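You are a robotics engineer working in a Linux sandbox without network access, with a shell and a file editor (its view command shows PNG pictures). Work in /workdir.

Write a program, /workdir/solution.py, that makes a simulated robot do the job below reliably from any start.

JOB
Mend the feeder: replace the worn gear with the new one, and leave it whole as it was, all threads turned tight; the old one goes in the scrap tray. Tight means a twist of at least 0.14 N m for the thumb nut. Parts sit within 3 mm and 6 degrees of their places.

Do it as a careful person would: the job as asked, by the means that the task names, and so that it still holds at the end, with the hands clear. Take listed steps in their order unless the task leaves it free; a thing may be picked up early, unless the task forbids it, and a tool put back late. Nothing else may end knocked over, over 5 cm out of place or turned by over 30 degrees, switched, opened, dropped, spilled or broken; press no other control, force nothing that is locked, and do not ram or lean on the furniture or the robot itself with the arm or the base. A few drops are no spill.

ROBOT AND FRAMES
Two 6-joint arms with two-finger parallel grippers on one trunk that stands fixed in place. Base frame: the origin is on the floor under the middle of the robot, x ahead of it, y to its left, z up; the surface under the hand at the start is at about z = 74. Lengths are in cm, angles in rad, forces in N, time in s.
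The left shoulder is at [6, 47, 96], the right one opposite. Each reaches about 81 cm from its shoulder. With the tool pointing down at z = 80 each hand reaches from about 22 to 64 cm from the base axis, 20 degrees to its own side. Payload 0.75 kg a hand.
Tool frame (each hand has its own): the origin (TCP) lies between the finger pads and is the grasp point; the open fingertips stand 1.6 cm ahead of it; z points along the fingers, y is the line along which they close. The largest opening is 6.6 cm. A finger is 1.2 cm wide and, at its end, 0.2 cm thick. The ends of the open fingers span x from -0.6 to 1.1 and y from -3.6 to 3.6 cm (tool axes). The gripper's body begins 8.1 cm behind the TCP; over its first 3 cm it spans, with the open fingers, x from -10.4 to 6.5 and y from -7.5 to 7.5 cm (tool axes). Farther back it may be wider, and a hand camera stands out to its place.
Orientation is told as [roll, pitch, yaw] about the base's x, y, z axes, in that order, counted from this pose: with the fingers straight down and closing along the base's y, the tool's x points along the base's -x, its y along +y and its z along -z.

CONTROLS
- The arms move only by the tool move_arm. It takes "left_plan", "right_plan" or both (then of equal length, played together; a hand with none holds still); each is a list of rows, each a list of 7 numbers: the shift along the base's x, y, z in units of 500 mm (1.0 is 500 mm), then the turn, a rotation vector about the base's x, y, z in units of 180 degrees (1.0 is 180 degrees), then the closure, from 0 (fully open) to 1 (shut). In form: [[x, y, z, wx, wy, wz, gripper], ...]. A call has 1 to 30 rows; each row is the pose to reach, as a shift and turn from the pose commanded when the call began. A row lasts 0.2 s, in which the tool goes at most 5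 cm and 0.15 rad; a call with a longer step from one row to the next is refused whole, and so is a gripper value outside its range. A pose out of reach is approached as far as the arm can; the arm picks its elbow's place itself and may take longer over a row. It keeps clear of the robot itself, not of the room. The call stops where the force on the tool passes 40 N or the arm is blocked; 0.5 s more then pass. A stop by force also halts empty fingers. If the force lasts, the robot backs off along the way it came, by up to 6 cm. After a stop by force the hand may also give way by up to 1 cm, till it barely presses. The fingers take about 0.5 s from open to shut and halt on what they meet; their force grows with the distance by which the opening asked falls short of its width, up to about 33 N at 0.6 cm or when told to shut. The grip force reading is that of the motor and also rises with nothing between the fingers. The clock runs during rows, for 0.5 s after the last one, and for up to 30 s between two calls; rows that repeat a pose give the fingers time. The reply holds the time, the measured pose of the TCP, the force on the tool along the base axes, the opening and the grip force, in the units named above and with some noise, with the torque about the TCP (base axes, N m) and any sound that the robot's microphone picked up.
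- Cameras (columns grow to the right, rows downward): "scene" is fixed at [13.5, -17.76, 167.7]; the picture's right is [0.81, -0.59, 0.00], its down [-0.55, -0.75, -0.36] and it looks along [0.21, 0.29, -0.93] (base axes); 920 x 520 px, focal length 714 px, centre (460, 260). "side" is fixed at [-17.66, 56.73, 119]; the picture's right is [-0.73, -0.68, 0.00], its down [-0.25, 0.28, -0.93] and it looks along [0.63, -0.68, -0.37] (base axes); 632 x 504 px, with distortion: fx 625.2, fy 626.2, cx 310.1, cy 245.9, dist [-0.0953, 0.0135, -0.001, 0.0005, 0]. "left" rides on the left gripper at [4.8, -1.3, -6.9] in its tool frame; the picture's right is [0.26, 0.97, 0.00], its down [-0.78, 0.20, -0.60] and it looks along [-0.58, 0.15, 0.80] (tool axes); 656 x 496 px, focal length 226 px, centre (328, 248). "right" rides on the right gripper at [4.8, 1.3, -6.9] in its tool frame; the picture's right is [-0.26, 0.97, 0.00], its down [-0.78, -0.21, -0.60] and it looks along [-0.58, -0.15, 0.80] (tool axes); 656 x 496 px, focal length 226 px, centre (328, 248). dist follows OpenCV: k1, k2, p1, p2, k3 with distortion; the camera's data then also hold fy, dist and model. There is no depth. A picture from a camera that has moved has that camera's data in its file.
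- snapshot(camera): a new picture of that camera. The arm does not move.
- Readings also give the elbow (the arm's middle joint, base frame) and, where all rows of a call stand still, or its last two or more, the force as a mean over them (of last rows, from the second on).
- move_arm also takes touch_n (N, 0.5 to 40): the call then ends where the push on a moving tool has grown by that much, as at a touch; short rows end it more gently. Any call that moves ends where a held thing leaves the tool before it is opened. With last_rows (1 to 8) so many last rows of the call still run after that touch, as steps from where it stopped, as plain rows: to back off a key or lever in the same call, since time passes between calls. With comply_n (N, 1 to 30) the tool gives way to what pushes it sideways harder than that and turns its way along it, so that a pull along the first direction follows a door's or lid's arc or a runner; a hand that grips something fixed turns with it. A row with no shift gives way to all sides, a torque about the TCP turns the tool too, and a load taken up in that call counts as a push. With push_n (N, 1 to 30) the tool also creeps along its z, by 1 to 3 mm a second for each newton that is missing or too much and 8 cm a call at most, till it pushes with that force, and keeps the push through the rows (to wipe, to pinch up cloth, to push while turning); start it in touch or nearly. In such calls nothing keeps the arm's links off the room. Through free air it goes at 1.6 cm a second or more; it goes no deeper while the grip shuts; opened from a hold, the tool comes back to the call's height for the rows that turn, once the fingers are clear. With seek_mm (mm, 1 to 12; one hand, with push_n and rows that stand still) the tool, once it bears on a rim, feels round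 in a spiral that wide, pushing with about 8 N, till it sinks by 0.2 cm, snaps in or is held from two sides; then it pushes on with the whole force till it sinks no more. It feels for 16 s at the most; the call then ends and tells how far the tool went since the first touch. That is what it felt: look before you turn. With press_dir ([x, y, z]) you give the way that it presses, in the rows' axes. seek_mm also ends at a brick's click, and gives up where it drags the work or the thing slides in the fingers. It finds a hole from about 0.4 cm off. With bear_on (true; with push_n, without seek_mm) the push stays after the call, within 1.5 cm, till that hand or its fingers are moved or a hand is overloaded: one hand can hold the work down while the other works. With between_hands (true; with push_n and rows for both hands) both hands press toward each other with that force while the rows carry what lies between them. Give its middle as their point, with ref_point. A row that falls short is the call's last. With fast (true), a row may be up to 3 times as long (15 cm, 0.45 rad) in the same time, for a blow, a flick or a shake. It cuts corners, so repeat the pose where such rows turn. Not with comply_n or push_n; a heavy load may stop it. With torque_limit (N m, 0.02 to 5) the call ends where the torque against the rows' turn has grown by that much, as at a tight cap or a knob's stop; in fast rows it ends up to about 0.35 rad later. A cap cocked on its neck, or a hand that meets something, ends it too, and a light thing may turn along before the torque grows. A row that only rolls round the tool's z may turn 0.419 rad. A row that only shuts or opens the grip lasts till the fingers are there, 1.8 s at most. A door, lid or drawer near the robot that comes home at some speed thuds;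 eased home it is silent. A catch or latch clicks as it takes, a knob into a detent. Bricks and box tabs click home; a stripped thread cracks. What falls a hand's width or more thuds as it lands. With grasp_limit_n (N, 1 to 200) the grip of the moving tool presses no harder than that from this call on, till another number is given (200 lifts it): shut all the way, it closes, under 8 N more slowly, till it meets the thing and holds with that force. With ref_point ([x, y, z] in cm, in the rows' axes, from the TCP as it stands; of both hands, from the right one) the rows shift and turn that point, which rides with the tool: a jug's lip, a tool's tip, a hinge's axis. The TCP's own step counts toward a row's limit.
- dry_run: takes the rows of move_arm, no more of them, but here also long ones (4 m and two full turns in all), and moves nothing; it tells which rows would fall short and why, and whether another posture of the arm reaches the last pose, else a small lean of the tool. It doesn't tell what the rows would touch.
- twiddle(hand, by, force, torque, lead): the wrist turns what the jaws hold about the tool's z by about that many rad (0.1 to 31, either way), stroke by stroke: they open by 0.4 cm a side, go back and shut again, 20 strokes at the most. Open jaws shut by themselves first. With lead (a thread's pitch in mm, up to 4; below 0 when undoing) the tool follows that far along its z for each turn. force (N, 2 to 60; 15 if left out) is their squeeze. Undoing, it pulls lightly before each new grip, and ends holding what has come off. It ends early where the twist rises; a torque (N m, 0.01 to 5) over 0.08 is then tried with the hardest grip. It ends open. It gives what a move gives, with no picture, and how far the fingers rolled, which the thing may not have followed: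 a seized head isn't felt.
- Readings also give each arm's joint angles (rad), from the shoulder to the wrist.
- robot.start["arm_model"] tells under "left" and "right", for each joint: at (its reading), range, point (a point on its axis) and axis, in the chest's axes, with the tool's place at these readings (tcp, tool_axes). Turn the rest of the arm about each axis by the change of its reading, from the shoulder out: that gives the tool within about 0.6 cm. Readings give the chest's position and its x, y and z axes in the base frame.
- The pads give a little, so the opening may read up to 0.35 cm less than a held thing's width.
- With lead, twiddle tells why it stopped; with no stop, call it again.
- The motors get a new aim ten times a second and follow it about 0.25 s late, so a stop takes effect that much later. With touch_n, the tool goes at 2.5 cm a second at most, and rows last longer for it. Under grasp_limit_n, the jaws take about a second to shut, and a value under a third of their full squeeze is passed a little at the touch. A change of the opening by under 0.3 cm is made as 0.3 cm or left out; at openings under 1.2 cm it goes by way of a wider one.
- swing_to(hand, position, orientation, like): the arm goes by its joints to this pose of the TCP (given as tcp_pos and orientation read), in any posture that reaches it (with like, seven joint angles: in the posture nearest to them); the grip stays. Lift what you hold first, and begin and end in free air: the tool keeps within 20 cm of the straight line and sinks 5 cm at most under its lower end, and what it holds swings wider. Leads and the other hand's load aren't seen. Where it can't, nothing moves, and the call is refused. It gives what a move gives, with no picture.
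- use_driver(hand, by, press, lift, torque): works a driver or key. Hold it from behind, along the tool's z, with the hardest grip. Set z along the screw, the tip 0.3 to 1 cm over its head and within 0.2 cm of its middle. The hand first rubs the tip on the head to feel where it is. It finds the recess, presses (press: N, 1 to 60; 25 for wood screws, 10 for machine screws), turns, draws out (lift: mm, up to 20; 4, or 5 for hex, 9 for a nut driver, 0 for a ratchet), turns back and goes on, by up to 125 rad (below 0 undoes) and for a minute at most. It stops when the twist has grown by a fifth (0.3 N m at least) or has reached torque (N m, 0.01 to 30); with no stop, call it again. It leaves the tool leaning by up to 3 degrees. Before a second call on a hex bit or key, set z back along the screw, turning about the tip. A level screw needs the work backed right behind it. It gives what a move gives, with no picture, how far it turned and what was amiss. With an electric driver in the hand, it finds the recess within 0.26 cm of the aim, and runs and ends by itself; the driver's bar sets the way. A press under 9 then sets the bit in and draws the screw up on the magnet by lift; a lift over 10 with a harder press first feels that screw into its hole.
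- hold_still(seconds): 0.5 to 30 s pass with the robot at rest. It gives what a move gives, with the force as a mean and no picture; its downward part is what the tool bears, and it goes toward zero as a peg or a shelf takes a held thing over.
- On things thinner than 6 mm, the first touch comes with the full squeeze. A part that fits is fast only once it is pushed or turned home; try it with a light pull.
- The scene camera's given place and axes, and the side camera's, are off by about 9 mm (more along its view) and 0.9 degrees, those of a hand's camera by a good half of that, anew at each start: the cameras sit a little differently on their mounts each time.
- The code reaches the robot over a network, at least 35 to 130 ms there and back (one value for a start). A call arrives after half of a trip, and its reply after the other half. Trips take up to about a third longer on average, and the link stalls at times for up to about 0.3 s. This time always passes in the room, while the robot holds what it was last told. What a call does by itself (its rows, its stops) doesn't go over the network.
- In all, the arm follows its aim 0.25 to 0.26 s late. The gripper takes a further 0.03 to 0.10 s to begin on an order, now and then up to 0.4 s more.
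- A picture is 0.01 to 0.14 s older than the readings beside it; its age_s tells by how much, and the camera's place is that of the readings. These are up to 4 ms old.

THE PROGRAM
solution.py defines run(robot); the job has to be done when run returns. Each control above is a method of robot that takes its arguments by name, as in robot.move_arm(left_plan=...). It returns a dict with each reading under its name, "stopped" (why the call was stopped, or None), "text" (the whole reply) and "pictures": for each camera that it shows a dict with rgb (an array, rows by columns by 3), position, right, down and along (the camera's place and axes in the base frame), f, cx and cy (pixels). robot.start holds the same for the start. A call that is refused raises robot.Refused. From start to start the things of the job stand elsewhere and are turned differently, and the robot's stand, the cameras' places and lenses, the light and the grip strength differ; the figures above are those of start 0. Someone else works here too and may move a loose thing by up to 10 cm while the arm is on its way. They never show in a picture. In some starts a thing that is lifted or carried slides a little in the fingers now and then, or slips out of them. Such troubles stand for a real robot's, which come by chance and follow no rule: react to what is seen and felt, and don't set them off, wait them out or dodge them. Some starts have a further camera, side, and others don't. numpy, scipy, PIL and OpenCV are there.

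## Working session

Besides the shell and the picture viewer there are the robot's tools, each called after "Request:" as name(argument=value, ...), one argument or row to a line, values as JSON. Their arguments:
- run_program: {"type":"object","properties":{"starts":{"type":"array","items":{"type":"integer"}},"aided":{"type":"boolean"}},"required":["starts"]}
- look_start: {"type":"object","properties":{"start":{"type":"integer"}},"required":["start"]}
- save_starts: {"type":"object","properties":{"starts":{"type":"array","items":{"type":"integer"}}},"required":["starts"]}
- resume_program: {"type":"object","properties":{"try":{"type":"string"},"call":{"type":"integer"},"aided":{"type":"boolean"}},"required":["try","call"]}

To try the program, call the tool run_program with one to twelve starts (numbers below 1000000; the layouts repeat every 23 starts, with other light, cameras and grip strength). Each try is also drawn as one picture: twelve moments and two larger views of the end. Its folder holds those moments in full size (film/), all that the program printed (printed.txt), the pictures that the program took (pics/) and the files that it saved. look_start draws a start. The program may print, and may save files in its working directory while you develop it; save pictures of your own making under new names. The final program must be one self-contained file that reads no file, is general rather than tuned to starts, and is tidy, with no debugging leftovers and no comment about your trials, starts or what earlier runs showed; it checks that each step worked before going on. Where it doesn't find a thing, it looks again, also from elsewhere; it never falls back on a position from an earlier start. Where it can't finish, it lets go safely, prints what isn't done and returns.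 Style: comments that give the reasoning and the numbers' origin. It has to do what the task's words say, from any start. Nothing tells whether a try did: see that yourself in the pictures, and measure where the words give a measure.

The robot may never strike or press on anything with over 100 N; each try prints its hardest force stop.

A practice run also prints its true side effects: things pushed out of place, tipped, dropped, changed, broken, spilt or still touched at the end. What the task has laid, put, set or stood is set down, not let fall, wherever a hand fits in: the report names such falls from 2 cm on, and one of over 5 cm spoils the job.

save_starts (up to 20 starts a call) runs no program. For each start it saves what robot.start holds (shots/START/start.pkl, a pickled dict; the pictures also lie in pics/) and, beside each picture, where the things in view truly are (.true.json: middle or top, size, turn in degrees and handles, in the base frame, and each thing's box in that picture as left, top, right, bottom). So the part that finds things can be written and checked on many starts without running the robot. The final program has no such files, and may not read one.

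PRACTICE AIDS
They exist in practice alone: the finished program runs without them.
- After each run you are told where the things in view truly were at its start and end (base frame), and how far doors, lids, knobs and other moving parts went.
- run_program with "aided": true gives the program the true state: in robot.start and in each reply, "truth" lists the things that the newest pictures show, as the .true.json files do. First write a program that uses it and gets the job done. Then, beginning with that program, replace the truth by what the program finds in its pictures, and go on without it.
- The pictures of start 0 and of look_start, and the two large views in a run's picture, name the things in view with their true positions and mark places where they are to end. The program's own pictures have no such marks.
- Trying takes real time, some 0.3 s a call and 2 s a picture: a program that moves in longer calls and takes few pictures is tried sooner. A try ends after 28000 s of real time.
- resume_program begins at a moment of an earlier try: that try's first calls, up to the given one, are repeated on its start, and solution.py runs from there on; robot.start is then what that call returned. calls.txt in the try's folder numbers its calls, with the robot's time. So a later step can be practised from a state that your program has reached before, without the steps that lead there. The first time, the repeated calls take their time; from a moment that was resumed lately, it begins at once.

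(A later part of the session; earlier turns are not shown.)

Request:
run_program(
  starts=[2047,2048,2049,2050,2051,2052,2053,2054,2055,2056,2057,2058],
)

```text
start 2047: the program ran to its end; ended at 770 s after 704 calls; force stops 0; side effects: none; picture: runs/046_start2047/film.png
truly, at the start (base frame, cm): new gear middle [28.9, 13.4, 75.4], turned -53.0 degrees; feeder cover middle [41.0, 5.0, 81.6], turned -90.0 degrees; thumb nut middle [41.0, 1.7, 82.7], turned -90.0 degrees; feed wheel middle [41.0, 5.0, 83.2], turned -90.0 degrees; worn gear middle [41.0, 5.0, 80.0], turned -90.0 degrees; scrap tray top [41.4, -10.9, 74.4], turned -109.0 degrees; scrap tray middle [41.4, -10.9, 75.1], turned -109.0 degrees; blue fuse middle [37.5, 35.2, 75.8], turned -90.0 degrees; terminal block middle [43.0, 35.2, 75.8], turned -90.0 degrees; spares dish middle [28.9, 13.4, 74.6], turned -53.0 degrees; red fuse middle [37.5, 40.8, 75.8], turned -90.0 degrees; terminal block middle [43.0, 40.8, 75.8], turned -90.0 degrees; module stand middle [43.0, 38.0, 74.7], turned -90.0 degrees; memory card middle [48.5, 38.0, 76.2], turned -90.0 degrees; feeder leaflet middle [62.1, 1.6, 87.3], turned -91.0 degrees
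truly, at the end (base frame, cm): new gear middle [41.0, 5.0, 80.0], turned -56.0 degrees; feeder cover middle [41.0, 5.0, 81.6], turned -90.0 degrees; thumb nut middle [41.0, 1.7, 82.7], turned -164.0 degrees; feed wheel middle [41.0, 5.0, 83.2], turned -91.0 degrees; worn gear middle [41.4, -10.8, 75.4], turned -85.0 degrees; scrap tray top [41.4, -10.9, 74.4], turned -109.0 degrees; red fuse middle [37.5, 40.8, 75.8], turned -90.0 degrees; blue fuse middle [37.5, 35.2, 75.8], turned -90.0 degrees; terminal block middle [43.0, 40.8, 75.8], turned -90.0 degrees; fan bridge middle [27.0, 59.0, 74.7], turned -87.0 degrees; terminal block middle [43.0, 35.2, 75.8], turned -90.0 degrees; module stand middle [43.0, 38.0, 74.7], turned -90.0 degrees; memory card middle [48.5, 38.0, 76.2], turned -90.0 degrees; printer controller middle [43.5, 59.0, 76.5], turned -90.0 degrees; spares dish middle [28.8, 13.4, 74.6], turned -53.0 degrees

start 2048: the program ran to its end; ended at 734 s after 664 calls; force stops 0; side effects: none; picture: runs/046_start2048/film.png
truly, at the start (base frame, cm): new gear middle [54.4, 24.4, 75.4], turned -99.0 degrees; feeder cover middle [51.0, 10.0, 81.6], turned -90.0 degrees; thumb nut middle [51.0, 6.7, 82.7], turned -90.0 degrees; feed wheel middle [51.0, 10.0, 83.2], turned -90.0 degrees; worn gear middle [51.0, 10.0, 80.0], turned -90.0 degrees; scrap tray top [39.7, 18.2, 74.4], turned 70.0 degrees; scrap tray middle [39.7, 18.2, 75.1], turned 70.0 degrees; blue fuse middle [47.5, 40.2, 75.8], turned -90.0 degrees; spares dish middle [54.4, 24.4, 74.6], turned -99.0 degrees; terminal block middle [53.0, 40.2, 75.8], turned -90.0 degrees; red fuse middle [47.5, 45.8, 75.8], turned -90.0 degrees; module stand middle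 [53.0, 43.0, 74.7], turned -90.0 degrees; terminal block middle [53.0, 45.8, 75.8], turned -90.0 degrees; memory card middle [58.5, 43.0, 76.2], turned -90.0 degrees; feeder leaflet middle [72.9, 7.3, 87.3], turned -87.0 degrees
truly, at the end (base frame, cm): new gear middle [51.0, 10.0, 80.0], turned -99.0 degrees; feeder cover middle [50.9, 10.0, 81.6], turned -90.0 degrees; thumb nut middle [51.0, 6.7, 82.7], turned 158.0 degrees; feed wheel middle [51.0, 10.0, 83.2], turned -89.0 degrees; worn gear middle [39.7, 18.2, 75.4], turned -90.0 degrees; scrap tray top [39.7, 18.1, 74.4], turned 70.0 degrees; red fuse middle [47.5, 45.8, 75.8], turned -90.0 degrees; blue fuse middle [47.5, 40.2, 75.8], turned -90.0 degrees; fan bridge middle [37.0, 64.0, 74.7], turned -87.0 degrees; terminal block middle [53.0, 45.8, 75.8], turned -90.0 degrees; terminal block middle [53.0, 40.2, 75.8], turned -90.0 degrees; module stand middle [53.0, 43.0, 74.7], turned -90.0 degrees; memory card middle [58.5, 43.0, 76.2], turned -90.0 degrees; scrap tray middle [39.7, 18.1, 75.1], turned 70.0 degrees; printer controller middle [53.5, 64.0, 76.5], turned -90.0 degrees; spares dish middle [54.4, 24.4, 74.6], turned -99.0 degrees

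start 2049: the program ran to its end; ended at 862 s after 802 calls; force stops 0; side effects: none; picture: runs/046_start2049/film.png
truly, at the start (base frame, cm): new gear middle [33.4, 24.8, 75.4], turned -58.0 degrees; feeder cover middle [41.0, 15.0, 81.6], turned -90.0 degrees; thumb nut middle [41.0, 11.7, 82.7], turned -90.0 degrees; feed wheel middle [41.0, 15.0, 83.2], turned -90.0 degrees; worn gear middle [41.0, 15.0, 80.0], turned -90.0 degrees; scrap tray top [34.8, 4.7, 74.4], turned -79.0 degrees; terminal block middle [43.0, 45.2, 75.8], turned -90.0 degrees; blue fuse middle [37.5, 45.2, 75.8], turned -90.0 degrees; terminal block middle [43.0, 50.8, 75.8], turned -90.0 degrees; memory card middle [48.5, 48.0, 76.2], turned -90.0 degrees; red fuse middle [37.5, 50.8, 75.8], turned -90.0 degrees; module stand middle [43.0, 48.0, 74.7], turned -90.0 degrees; scrap tray middle [34.8, 4.7, 75.1], turned -79.0 degrees; spares dish middle [33.4, 24.8, 74.6], turned -58.0 degrees; printer controller middle [43.5, 69.0, 76.5], turned -90.0 degrees; feeder leaflet middle [65.9, 22.3, 87.3], turned -90.0 degrees
truly, at the end (base frame, cm): new gear middle [41.0, 15.0, 80.0], turned -57.0 degrees; feeder cover middle [41.0, 15.0, 81.6], turned -90.0 degrees; thumb nut middle [41.0, 11.7, 82.7], turned 97.0 degrees; feed wheel middle [41.0, 15.0, 83.2], turned -90.0 degrees; worn gear middle [34.9, 4.5, 75.4], turned -91.0 degrees; scrap tray top [34.8, 4.6, 74.4], turned -79.0 degrees; blue fuse middle [37.5, 45.2, 75.8], turned -90.0 degrees; red fuse middle [37.5, 50.8, 75.8], turned -90.0 degrees; terminal block middle [43.0, 45.2, 75.8], turned -90.0 degrees; terminal block middle [43.0, 50.8, 75.8], turned -90.0 degrees; module stand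 middle [43.0, 48.0, 74.7], turned -90.0 degrees; memory card middle [48.5, 48.0, 76.2], turned -90.0 degrees; spares dish middle [33.4, 24.8, 74.6], turned -58.0 degrees; printer controller middle [43.5, 69.0, 76.5], turned -90.0 degrees
Trying again: the thumb nut is not where it was.
Trying again: the fingers came down on something at the thumb nut.

start 2050: the program ran to its end; ended at 686 s after 649 calls; force stops 0; side effects: none; picture: runs/046_start2050/film.png
truly, at the start (base frame, cm): new gear middle [37.9, 21.8, 75.4], turned -74.0 degrees; feeder cover middle [46.0, 15.0, 81.6], turned -90.0 degrees; thumb nut middle [46.0, 11.7, 82.7], turned -90.0 degrees; feed wheel middle [46.0, 15.0, 83.2], turned -90.0 degrees; worn gear middle [46.0, 15.0, 80.0], turned -90.0 degrees; scrap tray top [48.8, 2.4, 74.4], turned 43.0 degrees; scrap tray middle [48.8, 2.4, 75.1], turned 43.0 degrees; spares dish middle [37.9, 21.8, 74.6], turned -74.0 degrees; feeder leaflet middle [69.9, 16.1, 87.3], turned -93.0 degrees
truly, at the end (base frame, cm): new gear middle [46.0, 15.0, 80.0], turned -74.0 degrees; feeder cover middle [46.0, 14.9, 81.6], turned -90.0 degrees; thumb nut middle [46.0, 11.7, 82.7], turned 179.0 degrees; feed wheel middle [46.0, 15.0, 83.2], turned -87.0 degrees; worn gear middle [47.9, 3.2, 75.4], turned -30.0 degrees; scrap tray top [48.8, 2.3, 74.4], turned 43.0 degrees; blue fuse middle [42.5, 45.2, 75.8], turned -90.0 degrees; red fuse middle [42.5, 50.8, 75.8], turned -90.0 degrees; terminal block middle [48.0, 45.2, 75.8], turned -90.0 degrees; terminal block middle [48.0, 50.8, 75.8], turned -90.0 degrees; module stand middle [48.0, 48.0, 74.7], turned -90.0 degrees; memory card middle [53.5, 48.0, 76.2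], turned -90.0 degrees; spares dish middle [37.9, 21.8, 74.6], turned -74.0 degrees; printer controller middle [48.5, 69.0, 76.5], turned -90.0 degrees
Trying again: the feed wheel is not where it was.

start 2051: the program ran to its end; ended at 743 s after 712 calls; force stops 0; side effects: none; picture: runs/046_start2051/film.png
truly, at the start (base frame, cm): new gear middle [27.4, 14.5, 75.4], turned -111.0 degrees; feeder cover middle [41.0, 0.0, 81.6], turned -90.0 degrees; thumb nut middle [41.0, -3.3, 82.7], turned -90.0 degrees; feed wheel middle [41.0, 0.0, 83.2], turned -90.0 degrees; worn gear middle [41.0, 0.0, 80.0], turned -90.0 degrees; scrap tray top [40.6, -13.6, 74.4], turned -106.0 degrees; spares dish middle [27.4, 14.5, 74.6], turned -111.0 degrees; blue fuse middle [37.5, 30.2, 75.8], turned -90.0 degrees; terminal block middle [43.0, 30.2, 75.8], turned -90.0 degrees; red fuse middle [37.5, 35.8, 75.8], turned -90.0 degrees; scrap tray middle [40.6, -13.6, 75.1], turned -106.0 degrees; module stand middle [43.0, 33.0, 74.7], turned -90.0 degrees; terminal block middle [43.0, 35.8, 75.8], turned -90.0 degrees; feeder leaflet middle [61.7, -0.4, 87.3], turned -90.0 degrees
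truly, at the end (base frame, cm): new gear middle [41.0, 0.0, 80.0], turned -111.0 degrees; feeder cover middle [41.0, 0.0, 81.6], turned -90.0 degrees; thumb nut middle [41.0, -3.3, 82.7], turned 91.0 degrees; feed wheel middle [41.0, 0.0, 83.2], turned -88.0 degrees; worn gear middle [40.6, -13.6, 75.4], turned -90.0 degrees; scrap tray top [40.7, -13.5, 74.4], turned -106.0 degrees; fan bridge middle [27.0, 54.0, 74.7], turned -87.0 degrees; red fuse middle [37.5, 35.8, 75.8], turned -90.0 degrees; terminal block middle [43.0, 35.8, 75.8], turned -90.0 degrees; blue fuse middle [37.5, 30.2, 75.8], turned -90.0 degrees; printer controller middle [43.5, 54.0, 76.5], turned -90.0 degrees; terminal block middle [43.0, 30.2, 75.8], turned -90.0 degrees; module stand middle [43.0, 33.0, 74.7], turned -90.0 degrees; stepper driver middle [38.5, 71.6, 75.7], turned -86.0 degrees; stepper driver middle [43.9, 71.6, 75.7], turned -98.0 degrees; stepper driver middle [38.5, 76.4, 75.7], turned 85.0 degrees

start 2052: the program ran to its end; ended at 861 s after 787 calls; force stops 2, the hardest at 42 N; side effects: none; picture: runs/046_start2052/film.png
truly, at the start (base frame, cm): new gear middle [28.0, 16.0, 75.4], turned -65.0 degrees; feeder cover middle [41.0, 5.0, 81.6], turned -90.0 degrees; thumb nut middle [41.0, 1.7, 82.7], turned -90.0 degrees; feed wheel middle [41.0, 5.0, 83.2], turned -90.0 degrees; worn gear middle [41.0, 5.0, 80.0], turned -90.0 degrees; scrap tray top [31.5, 1.2, 74.4], turned -85.0 degrees; scrap tray middle [31.5, 1.2, 75.1], turned -85.0 degrees; blue fuse middle [37.5, 35.2, 75.8], turned -90.0 degrees; terminal block middle [43.0, 35.2, 75.8], turned -90.0 degrees; spares dish middle [28.0, 16.0, 74.6], turned -65.0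 degrees; red fuse middle [37.5, 40.8, 75.8], turned -90.0 degrees; terminal block middle [43.0, 40.8, 75.8], turned -90.0 degrees; memory card middle [48.5, 38.0, 76.2], turned -90.0 degrees; module stand middle [43.0, 38.0, 74.7], turned -90.0 degrees; feeder leaflet middle [64.0, 6.4, 87.3], turned -100.0 degrees
truly, at the end (base frame, cm): new gear middle [41.0, 5.0, 80.0], turned -65.0 degrees; feeder cover middle [41.0, 4.9, 81.6], turned -91.0 degrees; thumb nut middle [41.0, 1.7, 82.7], turned 146.0 degrees; feed wheel middle [41.0, 5.0, 83.2], turned -90.0 degrees; worn gear middle [31.6, 0.7, 75.4], turned -80.0 degrees; scrap tray top [31.5, 1.2, 74.4], turned -85.0 degrees; red fuse middle [37.5, 40.8, 75.8], turned -90.0 degrees; blue fuse middle [37.5, 35.2, 75.8], turned -90.0 degrees; terminal block middle [43.0, 40.8, 75.8], turned -90.0 degrees; fan bridge middle [27.0, 59.0, 74.7], turned -87.0 degrees; terminal block middle [43.0, 35.2, 75.8], turned -90.0 degrees; module stand middle [43.0, 38.0, 74.7], turned -90.0 degrees; memory card middle [48.5, 38.0, 76.2], turned -90.0 degrees; printer controller middle [43.5, 59.0, 76.5], turned -90.0 degrees; spares dish middle [28.0, 16.0, 74.6], turned -65.0 degrees; stepper driver middle [38.5, 76.6, 75.7], turned -86.0 degrees
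Trying again: the thumb nut is hard to turn, but not down.
Trying again: the left wrist was stopped.
Trying again: the left wrist was stopped.
Trying again: the left wrist was stopped.

start 2053: the program ran to its end; ended at 750 s after 706 calls; force stops 0; side effects: none; picture: runs/046_start2053/film.png
truly, at the start (base frame, cm): new gear middle [31.1, 19.7, 75.4], turned -78.0 degrees; feeder cover middle [46.0, 10.0, 81.6], turned -90.0 degrees; thumb nut middle [46.0, 6.7, 82.7], turned -90.0 degrees; feed wheel middle [46.0, 10.0, 83.2], turned -90.0 degrees; worn gear middle [46.0, 10.0, 80.0], turned -90.0 degrees; scrap tray top [44.4, -4.7, 74.4], turned -63.0 degrees; scrap tray middle [44.4, -4.7, 75.1], turned -63.0 degrees; spares dish middle [31.1, 19.7, 74.6], turned -78.0 degrees; blue fuse middle [42.5, 40.2, 75.8], turned -90.0 degrees; terminal block middle [48.0, 40.2, 75.8], turned -90.0 degrees; red fuse middle [42.5, 45.8, 75.8], turned -90.0 degrees; terminal block middle [48.0, 45.8, 75.8], turned -90.0 degrees; module stand middle [48.0, 43.0, 74.7], turned -90.0 degrees; memory card middle [53.5, 43.0, 76.2], turned -90.0 degrees; feeder leaflet middle [71.9, 10.8, 87.3], turned -89.0 degrees
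truly, at the end (base frame, cm): new gear middle [46.0, 10.0, 80.0], turned -77.0 degrees; feeder cover middle [46.0, 10.0, 81.6], turned -90.0 degrees; thumb nut middle [46.0, 6.7, 82.7], turned 179.0 degrees; feed wheel middle [46.0, 10.0, 83.2], turned -90.0 degrees; worn gear middle [44.3, -4.3, 75.4], turned -89.0 degrees; scrap tray top [44.4, -4.7, 74.4], turned -63.0 degrees; red fuse middle [42.5, 45.8, 75.8], turned -90.0 degrees; blue fuse middle [42.5, 40.2, 75.8], turned -90.0 degrees; terminal block middle [48.0, 45.8, 75.8], turned -90.0 degrees; terminal block middle [48.0, 40.2, 75.8], turned -90.0 degrees; fan bridge middle [32.0, 64.0, 74.7], turned -87.0 degrees; module stand middle [48.0, 43.0, 74.7], turned -90.0 degrees; memory card middle [53.5, 43.0, 76.2], turned -90.0 degrees; spares dish middle [31.0, 19.7, 74.6], turned -78.0 degrees; printer controller middle [48.5, 64.0, 76.5], turned -90.0 degrees

start 2054: the program ran to its end; ended at 746 s after 711 calls; force stops 0; side effects: none; picture: runs/046_start2054/film.png
truly, at the start (base frame, cm): new gear middle [36.7, 10.0, 75.4], turned -57.0 degrees; feeder cover middle [46.0, -5.0, 81.6], turned -90.0 degrees; thumb nut middle [46.0, -8.3, 82.7], turned -90.0 degrees; feed wheel middle [46.0, -5.0, 83.2], turned -90.0 degrees; worn gear middle [46.0, -5.0, 80.0], turned -90.0 degrees; scrap tray top [41.6, -19.6, 74.4], turned 142.0 degrees; spares dish middle [36.7, 10.0, 74.6], turned -57.0 degrees; blue fuse middle [42.5, 25.2, 75.8], turned -90.0 degrees; terminal block middle [48.0, 25.2, 75.8], turned -90.0 degrees; red fuse middle [42.5, 30.8, 75.8], turned -90.0 degrees; scrap tray middle [41.6, -19.6, 75.1], turned 142.0 degrees; module stand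 middle [48.0, 28.0, 74.7], turned -90.0 degrees; terminal block middle [48.0, 30.8, 75.8], turned -90.0 degrees; memory card middle [53.5, 28.0, 76.2], turned -90.0 degrees; feeder leaflet middle [66.2, -10.9, 87.3], turned -92.0 degrees
truly, at the end (base frame, cm): new gear middle [46.0, -5.0, 80.0], turned -59.0 degrees; feeder cover middle [46.0, -5.0, 81.6], turned -90.0 degrees; thumb nut middle [46.0, -8.3, 82.7], turned 78.0 degrees; feed wheel middle [46.0, -5.0, 83.2], turned -101.0 degrees; worn gear middle [41.7, -19.3, 75.4], turned -92.0 degrees; scrap tray top [41.6, -19.6, 74.4], turned 142.0 degrees; fan bridge middle [32.0, 49.0, 74.7], turned -87.0 degrees; red fuse middle [42.5, 30.8, 75.8], turned -90.0 degrees; printer controller middle [48.5, 49.0, 76.5], turned -90.0 degrees; stepper driver middle [43.5, 66.6, 75.7], turned -86.0 degrees; terminal block middle [48.0, 30.8, 75.8], turned -90.0 degrees; blue fuse middle [42.5, 25.2, 75.8], turned -90.0 degrees; scrap tray middle [41.6, -19.6, 75.1], turned 142.0 degrees; stepper driver middle [48.9, 66.6, 75.7], turned -98.0 degrees; stepper driver middle [43.5, 71.4, 75.7], turned 85.0 degrees; module stand middle [48.0, 28.0, 74.7], turned -90.0 degrees

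start 2055: the program ran to its end; ended at 1221 s after 1005 calls; force stops 0; side effects: none; picture: runs/046_start2055/film.png
truly, at the start (base frame, cm): new gear middle [30.3, 11.9, 75.4], turned -108.0 degrees; feeder cover middle [41.0, 0.0, 81.6], turned -90.0 degrees; thumb nut middle [41.0, -3.3, 82.7], turned -90.0 degrees; feed wheel middle [41.0, 0.0, 83.2], turned -90.0 degrees; worn gear middle [41.0, 0.0, 80.0], turned -90.0 degrees; scrap tray top [35.7, -16.1, 74.4], turned -76.0 degrees; scrap tray middle [35.7, -16.1, 75.1], turned -76.0 degrees; spares dish middle [30.3, 11.9, 74.6], turned -108.0 degrees; blue fuse middle [37.5, 30.2, 75.8], turned -90.0 degrees; terminal block middle [43.0, 30.2, 75.8], turned -90.0 degrees; red fuse middle [37.5, 35.8, 75.8], turned -90.0 degrees; feeder leaflet middle [66.6, 1.1, 87.3], turned -89.0 degrees; module stand middle [43.0, 33.0, 74.7], turned -90.0 degrees; terminal block middle [43.0, 35.8, 75.8], turned -90.0 degrees; memory card middle [48.5, 33.0, 76.2], turned -90.0 degrees
truly, at the end (base frame, cm): new gear middle [41.0, 0.0, 80.0], turned -17.0 degrees; feeder cover middle [41.0, 0.0, 81.6], turned -90.0 degrees; thumb nut middle [41.0, -3.3, 82.7], turned 92.0 degrees; feed wheel middle [41.0, 0.0, 83.2], turned -89.0 degrees; worn gear middle [35.8, -15.9, 75.4], turned -90.0 degrees; scrap tray top [35.7, -16.0, 74.4], turned -76.0 degrees; fan bridge middle [27.0, 54.0, 74.7], turned -87.0 degrees; red fuse middle [37.5, 35.8, 75.8], turned -90.0 degrees; terminal block middle [43.0, 35.8, 75.8], turned -90.0 degrees; blue fuse middle [37.5, 30.2, 75.8], turned -90.0 degrees; printer controller middle [43.5, 54.0, 76.5], turned -90.0 degrees; terminal block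 middle [43.0, 30.2, 75.8], turned -90.0 degrees; module stand middle [43.0, 33.0, 74.7], turned -90.0 degrees; memory card middle [48.5, 33.0, 76.2], turned -90.0 degrees; stepper driver middle [38.5, 71.6, 75.7], turned -86.0 degrees; stepper driver middle [43.9, 71.6, 75.7], turned -98.0 degrees
Trying again: the new gear is not where it was.
Trying again: the fingers came down on something at the new gear.
Trying again: the new gear is not where it was.
Trying again: the fingers came down on something at the new gear.
Trying again: the new gear is not to be seen.
Trying again: the fingers came down on something at the new gear.
Trying again: the new gear is not where it was.
Trying again: the fingers came down on something at the new gear.
Trying again: the new gear is not to be seen.
Trying again: the fingers came down on something at the new gear.
Trying again: the new gear is not where it was.

start 2056: the program ran to its end; ended at 46 s after 20 calls; force stops 0; side effects: none; picture: runs/046_start2056/film.png
truly, at the start (base frame, cm): new gear middle [29.9, 15.5, 75.4], turned -106.0 degrees; feeder cover middle [46.0, 10.0, 81.6], turned -90.0 degrees; thumb nut middle [46.0, 6.7, 82.7], turned -90.0 degrees; feed wheel middle [46.0, 10.0, 83.2], turned -90.0 degrees; worn gear middle [46.0, 10.0, 80.0], turned -90.0 degrees; scrap tray top [43.6, -6.0, 74.4], turned -31.0 degrees; scrap tray middle [43.6, -6.0, 75.1], turned -31.0 degrees; spares dish middle [29.9, 15.5, 74.6], turned -106.0 degrees; blue fuse middle [42.5, 40.2, 75.8], turned -90.0 degrees; terminal block middle [48.0, 40.2, 75.8], turned -90.0 degrees; red fuse middle [42.5, 45.8, 75.8], turned -90.0 degrees; module stand middle [48.0, 43.0, 74.7], turned -90.0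 degrees; terminal block middle [48.0, 45.8, 75.8], turned -90.0 degrees; memory card middle [53.5, 43.0, 76.2], turned -90.0 degrees; feeder leaflet middle [70.0, 16.4, 87.3], turned -86.0 degrees
truly, at the end (base frame, cm): new gear middle [29.9, 15.5, 75.4], turned -106.0 degrees; feeder cover middle [46.0, 10.0, 81.6], turned -90.0 degrees; thumb nut middle [46.0, 6.7, 82.7], turned -90.0 degrees; feed wheel middle [46.0, 10.0, 83.2], turned -90.0 degrees; worn gear middle [46.0, 10.0, 80.0], turned -90.0 degrees; scrap tray top [43.6, -6.0, 74.4], turned -31.0 degrees; red fuse middle [42.5, 45.8, 75.8], turned -90.0 degrees; blue fuse middle [42.5, 40.2, 75.8], turned -90.0 degrees; terminal block middle [48.0, 45.8, 75.8], turned -90.0 degrees; terminal block middle [48.0, 40.2, 75.8], turned -90.0 degrees; fan bridge middle [32.0, 64.0, 74.7], turned -87.0 degrees; module stand middle [48.0, 43.0, 74.7], turned -90.0 degrees; memory card middle [53.5, 43.0, 76.2], turned -90.0 degrees; printer controller middle [48.5, 64.0, 76.5], turned -90.0 degrees; spares dish middle [29.9, 15.5, 74.6], turned -106.0 degrees
Not finished: the left camera does not show the feeder.
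Not done: take off the feed wheel; take off the thumb nut; take off the cover; scrap the worn gear; put on the new gear; put on the cover; put on the thumb nut; fasten the thumb nut; put on the feed wheel; fasten the feed wheel

start 2057: the program ran to its end; ended at 781 s after 688 calls; force stops 0; side effects: none; picture: runs/046_start2057/film.png
truly, at the start (base frame, cm): new gear middle [32.7, 9.4, 75.4], turned -90.0 degrees; feeder cover middle [41.0, 0.0, 81.6], turned -90.0 degrees; thumb nut middle [41.0, -3.3, 82.7], turned -90.0 degrees; feed wheel middle [41.0, 0.0, 83.2], turned -90.0 degrees; worn gear middle [41.0, 0.0, 80.0], turned -90.0 degrees; scrap tray top [33.9, -18.2, 74.4], turned -60.0 degrees; scrap tray middle [33.9, -18.2, 75.1], turned -60.0 degrees; spares dish middle [32.7, 9.4, 74.6], turned -90.0 degrees; blue fuse middle [37.5, 30.2, 75.8], turned -90.0 degrees; terminal block middle [43.0, 30.2, 75.8], turned -90.0 degrees; red fuse middle [37.5, 35.8, 75.8], turned -90.0 degrees; module stand middle [43.0, 33.0, 74.7], turned -90.0 degrees; terminal block middle [43.0, 35.8, 75.8], turned -90.0 degrees; memory card middle [48.5, 33.0, 76.2], turned -90.0 degrees; feeder leaflet middle [63.1, -2.3, 87.3], turned -99.0 degrees
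truly, at the end (base frame, cm): new gear middle [41.0, 0.0, 80.0], turned -90.0 degrees; feeder cover middle [41.0, 0.0, 81.6], turned -90.0 degrees; thumb nut middle [41.0, -3.3, 82.7], turned 90.0 degrees; feed wheel middle [41.0, 0.0, 83.2], turned -91.0 degrees; worn gear middle [34.0, -18.0, 75.4], turned -91.0 degrees; scrap tray top [34.0, -18.1, 74.4], turned -60.0 degrees; fan bridge middle [27.0, 54.0, 74.7], turned -87.0 degrees; red fuse middle [37.5, 35.8, 75.8], turned -90.0 degrees; blue fuse middle [37.5, 30.2, 75.8], turned -90.0 degrees; terminal block middle [43.0, 35.8, 75.8], turned -90.0 degrees; printer controller middle [43.5, 54.0, 76.5], turned -90.0 degrees; terminal block middle [43.0, 30.2, 75.8], turned -90.0 degrees; module stand middle [43.0, 33.0, 74.7], turned -90.0 degrees; memory card middle [48.5, 33.0, 76.2], turned -90.0 degrees; scrap tray middle [34.0, -18.1, 75.1], turned -60.0 degrees; stepper driver middle [38.5, 71.6, 75.7], turned -86.0 degrees

start 2058: the program ran to its end; ended at 668 s after 650 calls; force stops 0; side effects: none; picture: runs/046_start2058/film.png
truly, at the start (base frame, cm): new gear middle [31.0, 28.2, 75.4], turned -62.0 degrees; feeder cover middle [46.0, 15.0, 81.6], turned -90.0 degrees; thumb nut middle [46.0, 11.7, 82.7], turned -90.0 degrees; feed wheel middle [46.0, 15.0, 83.2], turned -90.0 degrees; worn gear middle [46.0, 15.0, 80.0], turned -90.0 degrees; scrap tray top [43.5, 4.5, 74.4], turned -119.0 degrees; scrap tray middle [43.5, 4.5, 75.1], turned -119.0 degrees; blue fuse middle [42.5, 45.2, 75.8], turned -90.0 degrees; red fuse middle [42.5, 50.8, 75.8], turned -90.0 degrees; terminal block middle [48.0, 45.2, 75.8], turned -90.0 degrees; terminal block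 middle [48.0, 50.8, 75.8], turned -90.0 degrees; memory card middle [53.5, 48.0, 76.2], turned -90.0 degrees; module stand middle [48.0, 48.0, 74.7], turned -90.0 degrees; spares dish middle [31.0, 28.2, 74.6], turned -62.0 degrees; fan bridge middle [32.0, 69.0, 74.7], turned -87.0 degrees; printer controller middle [48.5, 69.0, 76.5], turned -90.0 degrees
truly, at the end (base frame, cm): new gear middle [46.0, 15.0, 80.0], turned -61.0 degrees; feeder cover middle [46.1, 14.9, 81.6], turned -90.0 degrees; thumb nut middle [46.0, 11.7, 82.7], turned -173.0 degrees; feed wheel middle [46.0, 15.0, 83.2], turned -90.0 degrees; worn gear middle [43.3, 4.5, 75.4], turned -60.0 degrees; scrap tray top [43.5, 4.4, 74.4], turned -119.0 degrees; blue fuse middle [42.5, 45.2, 75.8], turned -90.0 degrees; red fuse middle [42.5, 50.8, 75.8], turned -90.0 degrees; spares dish middle [31.0, 28.2, 74.6], turned -62.0 degrees; terminal block middle [48.0, 45.2, 75.8], turned -90.0 degrees; terminal block middle [48.0, 50.8, 75.8], turned -90.0 degrees; module stand middle [48.0, 48.0, 74.7], turned -90.0 degrees; memory card middle [53.5, 48.0, 76.2], turned -90.0 degrees; fan bridge middle [32.0, 69.0, 74.7], turned -87.0 degrees; printer controller middle [48.5, 69.0, 76.5], turned -90.0 degrees
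```

```bash
cd /workdir; ls; ls dev; diff solution.py dev/final_046.py && echo same; wc -l solution.py src/*; cat dev/build.sh dev/final.sh
```

```text
__pycache__
dev
pics
runs
shots
solution.py
src
src_025
src_028
src_031
src_034
src_042
src_043
src_046
start0
v
ba.py
brief.py
build.sh
c1.py
c2.py
c3.py
c4.py
c5.py
c6.py
c7.py
c8.py
d1.py
dims.py
e1.py
e10.py
e11.py
e2.py
e3.py
e4.py
e41.py
e43.py
e45.py
e46.py
e5.py
e6.py
e7.py
e8.py
e9.py
ed.py
elbow.py
final.sh
final_034.py
final_042.py
final_043.py
final_046.py
first.py
g1.py
g2.py
g3.py
g4.py
g5.py
h1.py
h2.py
h3.py
h4.py
h5.py
kv.py
l1.py
model0.py
mont.py
n1.py
n2.py
n3.py
n4.py
n45.py
n5.py
n6.py
p.sh
plot.py
pm.py
s1.py
s2.py
s3.py
s4.py
s5.py
src_old
story.py
sum.sh
t1.py
t10.py
t11.py
t12.py
t13.py
t14.py
t15.py
t16.py
t2.py
t3.py
t4.py
t5.py
t6.py
t7.py
t8.py
t9.py
twist.py
vis0.py
x_blind.py
x_drop.py
x_fault.py
x_lapse.py
x_lean.py
x_str.py
x_tip.py
xlib.py
same
  1767 solution.py
    53 src/00_dbg.py
   166 src/10_geometry.py
   104 src/20_models.py
   300 src/30_vision.py
    39 src/35_bench.py
   435 src/40_hand.py
   762 src/50_job.py
  3626 total
#!/bin/bash
cd /workdir; cat src/*.py "$@" > solution.py; python3 -m py_compile solution.py
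#!/bin/bash
cd /workdir; cat src/[1-5]*.py | grep -v '#dbg' > solution.py; python3 -m py_compile solution.py
```

```bash
cd /workdir; cat src/00_dbg.py src/10_geometry.py src/20_models.py
```

```text
import pickle as _pk, numpy as _np
_np.set_printoptions(precision=2, suppress=True, linewidth=200)
_LOGF = open('log.txt', 'w') if __name__ != '__main__' and not globals().get('OFFLINE') else None
def LOG(*a):
    s = ' '.join(f'{x:.2f}' if isinstance(x, (float, _np.floating)) else str(x) for x in a)
    if _LOGF: _LOGF.write(s + '\n'); _LOGF.flush()
    else: print(s)
_N = [0]; _J = {}
NAMES = dict(wheel='feed wheel', nut='thumb nut', cover='feeder cover', worn='worn gear', new='new gear', tray='scrap tray')
def TRUE(rep, name):
    for t in rep.get('truth', []):
        if t['name'] == name: return t
def KEEP(tag, view, hand=None, **kw):
    _N[0] += 1; job = _J['job']
    d = dict(jpg=cv2.imencode('.png', view.rgb.astype('u1'))[1], f=view.f, centre=view.centre, cam=(view.pose.p, view.pose.R), truth=_J.get('truth'))
    if getattr(job, 'feeder', None) is not None:
        d.update(F=(job.feeder.p, job.feeder.R), on=list(job.mounted), loose={k: (v.p, v.R) for k, v in job.loose.items()})
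    if hand is not None:
        d.update(side=hand.side, tool=(hand.pose.p, hand.pose.R), width=hand.width, held=hand.held, q=hand.q, error=hand.error,
                 grip=None if hand.grip is None else (hand.grip.p, hand.grip.R))
    for k, v in kw.items(): d[k] = (v.p, v.R) if hasattr(v, 'R') else v
    _pk.dump(d, open(f'k{_N[0]:03d}_{tag}.pkl', 'wb'))
    LOG(f'PIC k{_N[0]:03d}_{tag}')
def TRUTH(name, pose):
    t = TRUE(dict(truth=_J.get('truth') or []), NAMES[name]); job = _J['job']
    if t and 'centre' in t and 'F0' in _J:
        h = dict(wheel=.8, nut=.69, cover=.4, worn=.99, new=.99)[name]
        c = _np.array(t['centre']) - _J['F0']
        LOG('      TRUE', name, c - [0, 0, h], 'est-true', pose @ [0, 0, h] - job.feeder.p - c, 'yaw', t['yaw'], 'tilt', t['tilt'], 'est tilt', pose.tilt / DEG)
class SPY:
    def __init__(self, robot):
        self.robot, self.start, self.Refused, self.n = robot, robot.start, robot.Refused, 0
        t = TRUE(robot.start, 'feed wheel')
        if t: _J['F0'] = _np.array([round(t['centre'][0]), round(t['centre'][1]), 74.0])
    def __getattr__(self, name):
        def call(**kw):
            r = getattr(self.robot, name)(**kw); self.n += 1; _J['n'] = self.n
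            if name == 'snapshot': _J['truth'] = r.get('truth')
            return r
        return call
def NOTE(hand, reply):
    x = [l for l in reply['text'].split('\n') if l.strip() and not l.startswith(('left', 'right', 'chest', 'time', 'stops so far'))]
    if x or reply['stopped']: LOG('NOTE', _J.get('n'), hand.side, reply['stopped'], x)
def STATE(hand, tag, goal=None):
    P = hand.pose @ hand.grip if hand.held else hand.pose @ Pose([0, 0, TIP], TOOL_DOWN)
    LOG(tag, f"#{_J.get('n')}", 'p', P.p - _J['job'].feeder.p, 'off', '' if goal is None else (P.p - goal @ hand.point)[:2], 'lean', (P.R[:2, 2] / DEG).round(1), f'B {hand.bearing:.1f}', 'F', hand.force[:2].round().astype(int),
        'tw', hand.twist, 'w', hand.width, 'q2', hand.q[2], 'lead', ((hand.command - hand.q) * 1000).round().astype(int))
def FAULT(name):
    return _J.get('fault', {}).get(name, _np.zeros(3))
def CALLER(hand):
    import sys
    f = sys._getframe(2)
    return f"{f.f_locals.get('name') or hand.held or ''}_{f.f_code.co_name}"
"""Mend the feeder: exchange its worn gear for the new one, and put the worn one in the scrap tray.

The feed wheel (a push fit), the thumb nut and the cover come off in that order and are laid on
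the bench. The worn gear goes in the tray, the new one on the shaft, and the rest back on in reverse.

Things are found by fitting the outlines of simple solids to pictures: the scene camera's for the
layout, a hand's for each grasp and each pin. The arms' readings are some millimetres and degrees
off, so each hand also learns its errors from the feeder and from its own fingers in these pictures.

`Job.to_do` derives the next step from what is known to be where. Each step checks its own result;
after a mishap the part is sought afresh, and the work goes on from whatever state is found.
Lengths are in cm, angles in rad, forces in N.
"""
import copy
import re
from collections import Counter, namedtuple
from contextlib import suppress
from functools import partial
from itertools import product
from operator import attrgetter, itemgetter

import cv2
import numpy as np
from scipy.ndimage import distance_transform_edt
from scipy.spatial import ConvexHull
from scipy.spatial.transform import Rotation

DEG = np.pi / 180
UP = np.array([0.0, 0.0, 1.0])


# ---------------------------------------------------------------- geometry

def turn(vector):
    return Rotation.from_rotvec(np.array(vector, float)).as_matrix()


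def length(vector):
    return float(np.linalg.norm(vector))


def unit(vector):
    return np.asarray(vector, float) / max(length(vector), 1e-9)


def beyond(vector, band):
    """What is left of a vector when it is shortened by `band`."""
    return unit(vector) * max(length(vector) - band, 0)


def wrap(angle, period=2 * np.pi):
    return (angle + period / 2) % period - period / 2


def turn_onto(a, b):
    """The least rotation that takes direction a to direction b."""
    axis = np.cross(a, b) + [0, 1e-8, 0]
    return turn(unit(axis) * np.arctan2(length(axis), np.dot(a, b)))


class Pose:
    """A rigid placement. A twist is (shift, rotation vector about the pose's own origin)."""

    def __init__(self, p=(0, 0, 0), R=np.eye(3)):
        self.p, self.R = np.array(p, float), np.array(R, float)

    def __matmul__(self, other):
        if isinstance(other, Pose):
            return Pose(self.R @ other.p + self.p, self.R @ other.R)
        return np.asarray(other, float) @ self.R.T + self.p

    def inv(self):
        return Pose(-self.R.T @ self.p, self.R.T)

    def plus(self, twist):
        return Pose(self.p + twist[:3], turn(twist[3:]) @ self.R)

    def minus(self, other):
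        return np.r_[self.p - other.p, Rotation.from_matrix(self.R @ other.R.T).as_rotvec()]

    def shifted(self, shift):
        return Pose(self.p + shift, self.R)

    def turned(self, R, point):
        """Rotated by R about a point that is given in the pose's own frame."""
        return Pose(self @ point - R @ self.R @ point, R @ self.R)

    @property
    def yaw(self):
        return np.arctan2(-self.R[0, 1], self.R[1, 1])

    @property
    def tilt(self):
        return np.arccos(np.clip(self.R[2, 2], -1, 1))


def angle_between(a, b):
    return np.arccos(np.clip(unit(a) @ unit(b), -1, 1))


def upright(p, yaw=0.0):
    return Pose(p, turn(UP * yaw))


def turns(span, step):
    return [upright([0, 0, 0], angle * DEG) for angle in range(0, span, step)]


TOOL_DOWN = np.diag([-1.0, 1.0, -1.0])     # the pose from which orientations are counted


def pointing_down(p, yaw=0.0):
    return Pose(p, turn(UP * yaw) @ TOOL_DOWN)


class Solid:
    """A convex piece of one stuff. Only outlines of pieces that are `sharp` are fitted."""

    def __init__(self, stuff, points, sharp=True):
        self.stuff, self.points, self.sharp = stuff, np.array(points, float), sharp
        faces = ConvexHull(self.points).equations
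        self.faces = faces[np.unique(faces.round(4), axis=0, return_index=True)[1]]

    def entry(self, origin, rays):
        """How far along each ray the piece is met; inf where it is missed."""
        slope = rays @ self.faces[:, :3].T
        slope[slope == 0] = 1e-12
        t = -(self.faces[:, :3] @ origin + self.faces[:, 3]) / slope
        near = np.where(slope < 0, t, -np.inf).max(1)
        far = np.where(slope > 0, t, np.inf).min(1)
        return np.where((near < far) & (near > 0), near, np.inf)

    def gap(self, points):
        """How far the nearest of these points is from the piece, at least."""
        return (points @ self.faces[:, :3].T + self.faces[:, 3]).max(1).min()


class Ring:
    """A rim that shows within an outline, on a face that looks up (1) or down (-1). It may have twelve lobes."""

    def __init__(self, radius, z, y=0.0, lobes=0.0, looks=1):
        self.centre, self.radius, self.lobes, self.looks = np.array([0.0, y, z]), radius, lobes, looks

    def points(self, count, lobed):
        a = np.linspace(0, 2 * np.pi, count, endpoint=False)
        radii = self.radius + lobed * self.lobes * np.cos(12 * a)
        return self.centre + radii[:, None] * np.c_[np.cos(a), np.sin(a), 0 * a]


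def box(x, y, z, chamfer=0.0):
    """Corners of a box; x, y, z are ranges, or half sizes where they are single numbers."""
    spans = [(-s, s) if np.isscalar(s) else s for s in (x, y, z)]
    points = []
    for ends in np.ndindex(2, 2, 2):
        corner = np.array([span[end] for span, end in zip(spans, ends)], float)
        inward = chamfer * (1 - 2 * np.array(ends))
        points += [corner + inward * (1 - axis) for axis in np.eye(3)] if chamfer else [corner]
    return points


def lathe(profile, x=0.0, y=0.0, sides=24):
    """Corners of a round piece with a profile of (radius, z); the facets straddle the circle."""
    a = np.arange(sides) * 2 * np.pi / sides
    grow = 1 + (np.pi / sides) ** 2 / 3
    return np.concatenate([np.c_[x + grow * r * np.cos(a), y + grow * r * np.sin(a), np.full(sides, z)]
                           for r, z in profile])


# ---------------------------------------------------------------- the things
# Sizes are in cm, measured in close pictures. Each body has its origin in the middle of its foot.
# The feeder's origin is on its shaft; the stud for the nut is on its -y side.

BENCH = 74.0
FLOOR = 0.4     # of the tray and of the dish, over the bench
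POST = 3.3      # from the shaft to the two posts that bear the cover
TIP = 1.6       # the fingertips stand this far ahead of the TCP

FRAME = [Solid('blue', box(3.2, 3.2, (0, 2.1), 0.27)),
         Solid('blue', box(1.17, 5.41, (0, 0.41))),
         Solid('motor', box(2.0, 2.0, (2.1, 4.4), 0.2), sharp=False),
         Solid('red', box(2.285, 4.185, (4.4, 4.99), 0.125)),
         Solid('red', lathe([(0.56, 5), (0.56, 7.19)], y=POST, sides=16)),
         Solid('red', lathe([(0.56, 5), (0.56, 7.19)], y=-POST, sides=16)),
         Solid('lever', box((-4.49, 1.5), (2.06, 2.64), (5.15, 5.5))),
         Solid('idler', lathe([(0.65, 5.2), (0.65, 6.3)], y=1.9, sides=12), sharp=False),
         Solid('tube', box((1.2, 3.6), (0.7, 1.5), (5.0, 5.9)), sharp=False),
         Solid('steel', lathe([(0.25, 5.0), (0.25, 9.15), (0.1, 9.45)], sides=12), sharp=False),
         Solid('steel', lathe([(0.24, 7.2), (0.24, 8.77), (0.1, 8.97)], y=-POST, sides=12), sharp=False),
         Solid('steel', lathe([(0.24, 7.2), (0.24, 7.7), (0.1, 7.9)], y=POST, sides=12), sharp=False)]

MODEL = dict(
    wheel=[Solid('white', lathe([(1.55, 0), (1.55, 0.9)])),
           Solid('white', lathe([(1.46, 0.9), (1.46, 1.42), (1.28, 1.6)])), Ring(1.46, 1.42),
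           Ring(1.53, 0, lobes=0.07, looks=-1)] + 3 * [Ring(0.29, 0, looks=-1)],    # the bore tells most
    nut=[Solid('metal', lathe([(0.65, 0), (0.65, 0.42)])),
         Solid('metal', lathe([(1.06, 0.42), (1.06, 1.4)])), Ring(0.345, 1.4), Ring(1.015, 1.4, lobes=0.05),
         Ring(0.345, 0, looks=-1), Ring(0.63, 0, looks=-1), Ring(1.015, 0.42, lobes=0.05, looks=-1)],
    cover=[Solid('yellow', box(1.7, 4.2, (0, 0.8)))] + [Ring(0.295, 0.8, y) for y in (-POST, 0, POST)],
    worn=[Solid('iron', lathe([(1.015, 0), (1.015, 0.88)])), Solid('iron', lathe([(0.795, 0.88), (0.795, 1.98)]))],
    new=[Solid('brass', lathe([(1.0, 0.05), (1.0, 0.88)])),
         Solid('brass', lathe([(0.795, 0.88), (0.795, 1.95), (0.765, 2.0)])), Ring(0.344, 2.0), Ring(0.765, 2.0),
         Ring(0.344, 0, looks=-1)],
    tray=[Solid('red', box(5, 5, (0, FLOOR)))]
    + [Solid('red', box((4.6, 5), 5, (0, 2.2)) @ turn(UP * k * np.pi / 2)) for k in range(4)])

# seat: where the part's foot belongs on the feeder. entry: the tip of the pin that it goes on.
# rests: the height at which it lies when merely put on. tips: the fingertips' height over its foot.
# width: what the fingers read on it. opening: room for them round it, short of the feeder's pieces.
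Part = namedtuple('Part', 'title seat entry rests tips width opening')
PARTS = dict(wheel=Part('feed wheel', (0, 0, 8.4), 9.45, 8.5, 0.3, 3.07, 4.4),
             nut=Part('thumb nut', (0, -POST, 8.0), 8.97, 8.5, 0.5, 2.05, 3.2),
             cover=Part('cover', (0, 0, 7.2), 9.45, 7.2, 0.15, 3.32, 4.8),
             worn=Part('worn gear', (0, 0, 5.0), 9.45, 5.0, 1.3, 1.48, 2.6),
             new=Part('new gear', (0, 0, 5.0), 9.45, 5.0, 1.3, 1.48, 2.8))


def solids(model):
    return [piece for piece in model if isinstance(piece, Solid)]


def middle_of(model):
    return np.mean([piece.points.mean(0) for piece in solids(model)], axis=0)


def radius_of(model):
    return np.linalg.norm(model[0].points[:, :2], axis=1).max()


# The tilts, in degrees, at which a fallen part can rest. A gear lies on its teeth or sinks 13 degrees onto its hub;
# the nut can also lean on the rims of its boss and its knob.
FALLEN = dict(wheel=(90, 180), nut=(46, 90, 180), worn=(96, 180), new=(96, 180))


# Log brightness of the grey parts against the bench's, in scene pictures, with 0.15 or so to spare.
SHADES = dict(wheel=(0.05, np.inf), nut=(-0.7, np.inf), worn=(-np.inf, -0.35))


def lowest(name, pose):
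    return min((pose @ piece.points)[:, 2].min() for piece in solids(MODEL[name]))


def grounded(name, R):
    """A part in this attitude that touches the ground, with its middle over the origin."""
    return Pose(-R @ middle_of(MODEL[name]) * [1, 1, 0] - UP * lowest(name, Pose(R=R)), R)


def resting(name, tilt, heading):
    return grounded(name, turn(UP * heading) @ turn([0, tilt, 0]))


def fingers(opening):
    """Both fingers in the tool frame: the wedge at each tip, and the bulge behind it."""
    h, pieces = opening / 2, []
    for side in (1, -1):
        tip = [(x, h + y, TIP) for x in (-0.164, 0.825) for y in (0.002, 0.169)]
        back = [(-1.068, h + 0.245, -1), (1.52, h + 0.169, -1), (1.349, h + 1.303, -1), (-1.068, h + 1.303, -1)]
        rest = back + [(x, h + y, -5) for x in (-2.5, 2.4) for y in (0.3, 3.6)] + [(1.8, h + 3.0, -2.6)]
        pieces += [Solid('finger', np.array(tip + back) * [1, side, 1]),
                   Solid('finger', np.array(rest) * [1, side, 1], sharp=False)]
    return pieces


def gripper_points(opening):
    """Points on what may strike things: the fingers' backs, the camera, and the gripper body's face."""
    points = [(x, y, -8.1) for x in np.linspace(-10.4, 6.5, 12) for y in np.linspace(-7.5, 7.5, 11)]
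    points += [(x, y, -5.4) for x in (3, 5, 7) for y in np.linspace(-3.3, 3.3, 5)]
    for back in np.linspace(0, 7, 11):
        y = opening / 2 + np.interp(back, [0, 2.6, 4.2, 6.6], [0.17, 1.3, 3.0, 3.6])
        points += [(0.3 + x * (0.5 + 0.3 * back), side * y, TIP - back) for x in (-1, 0, 1) for side in (-1, 1)]
    return np.array(points)
```

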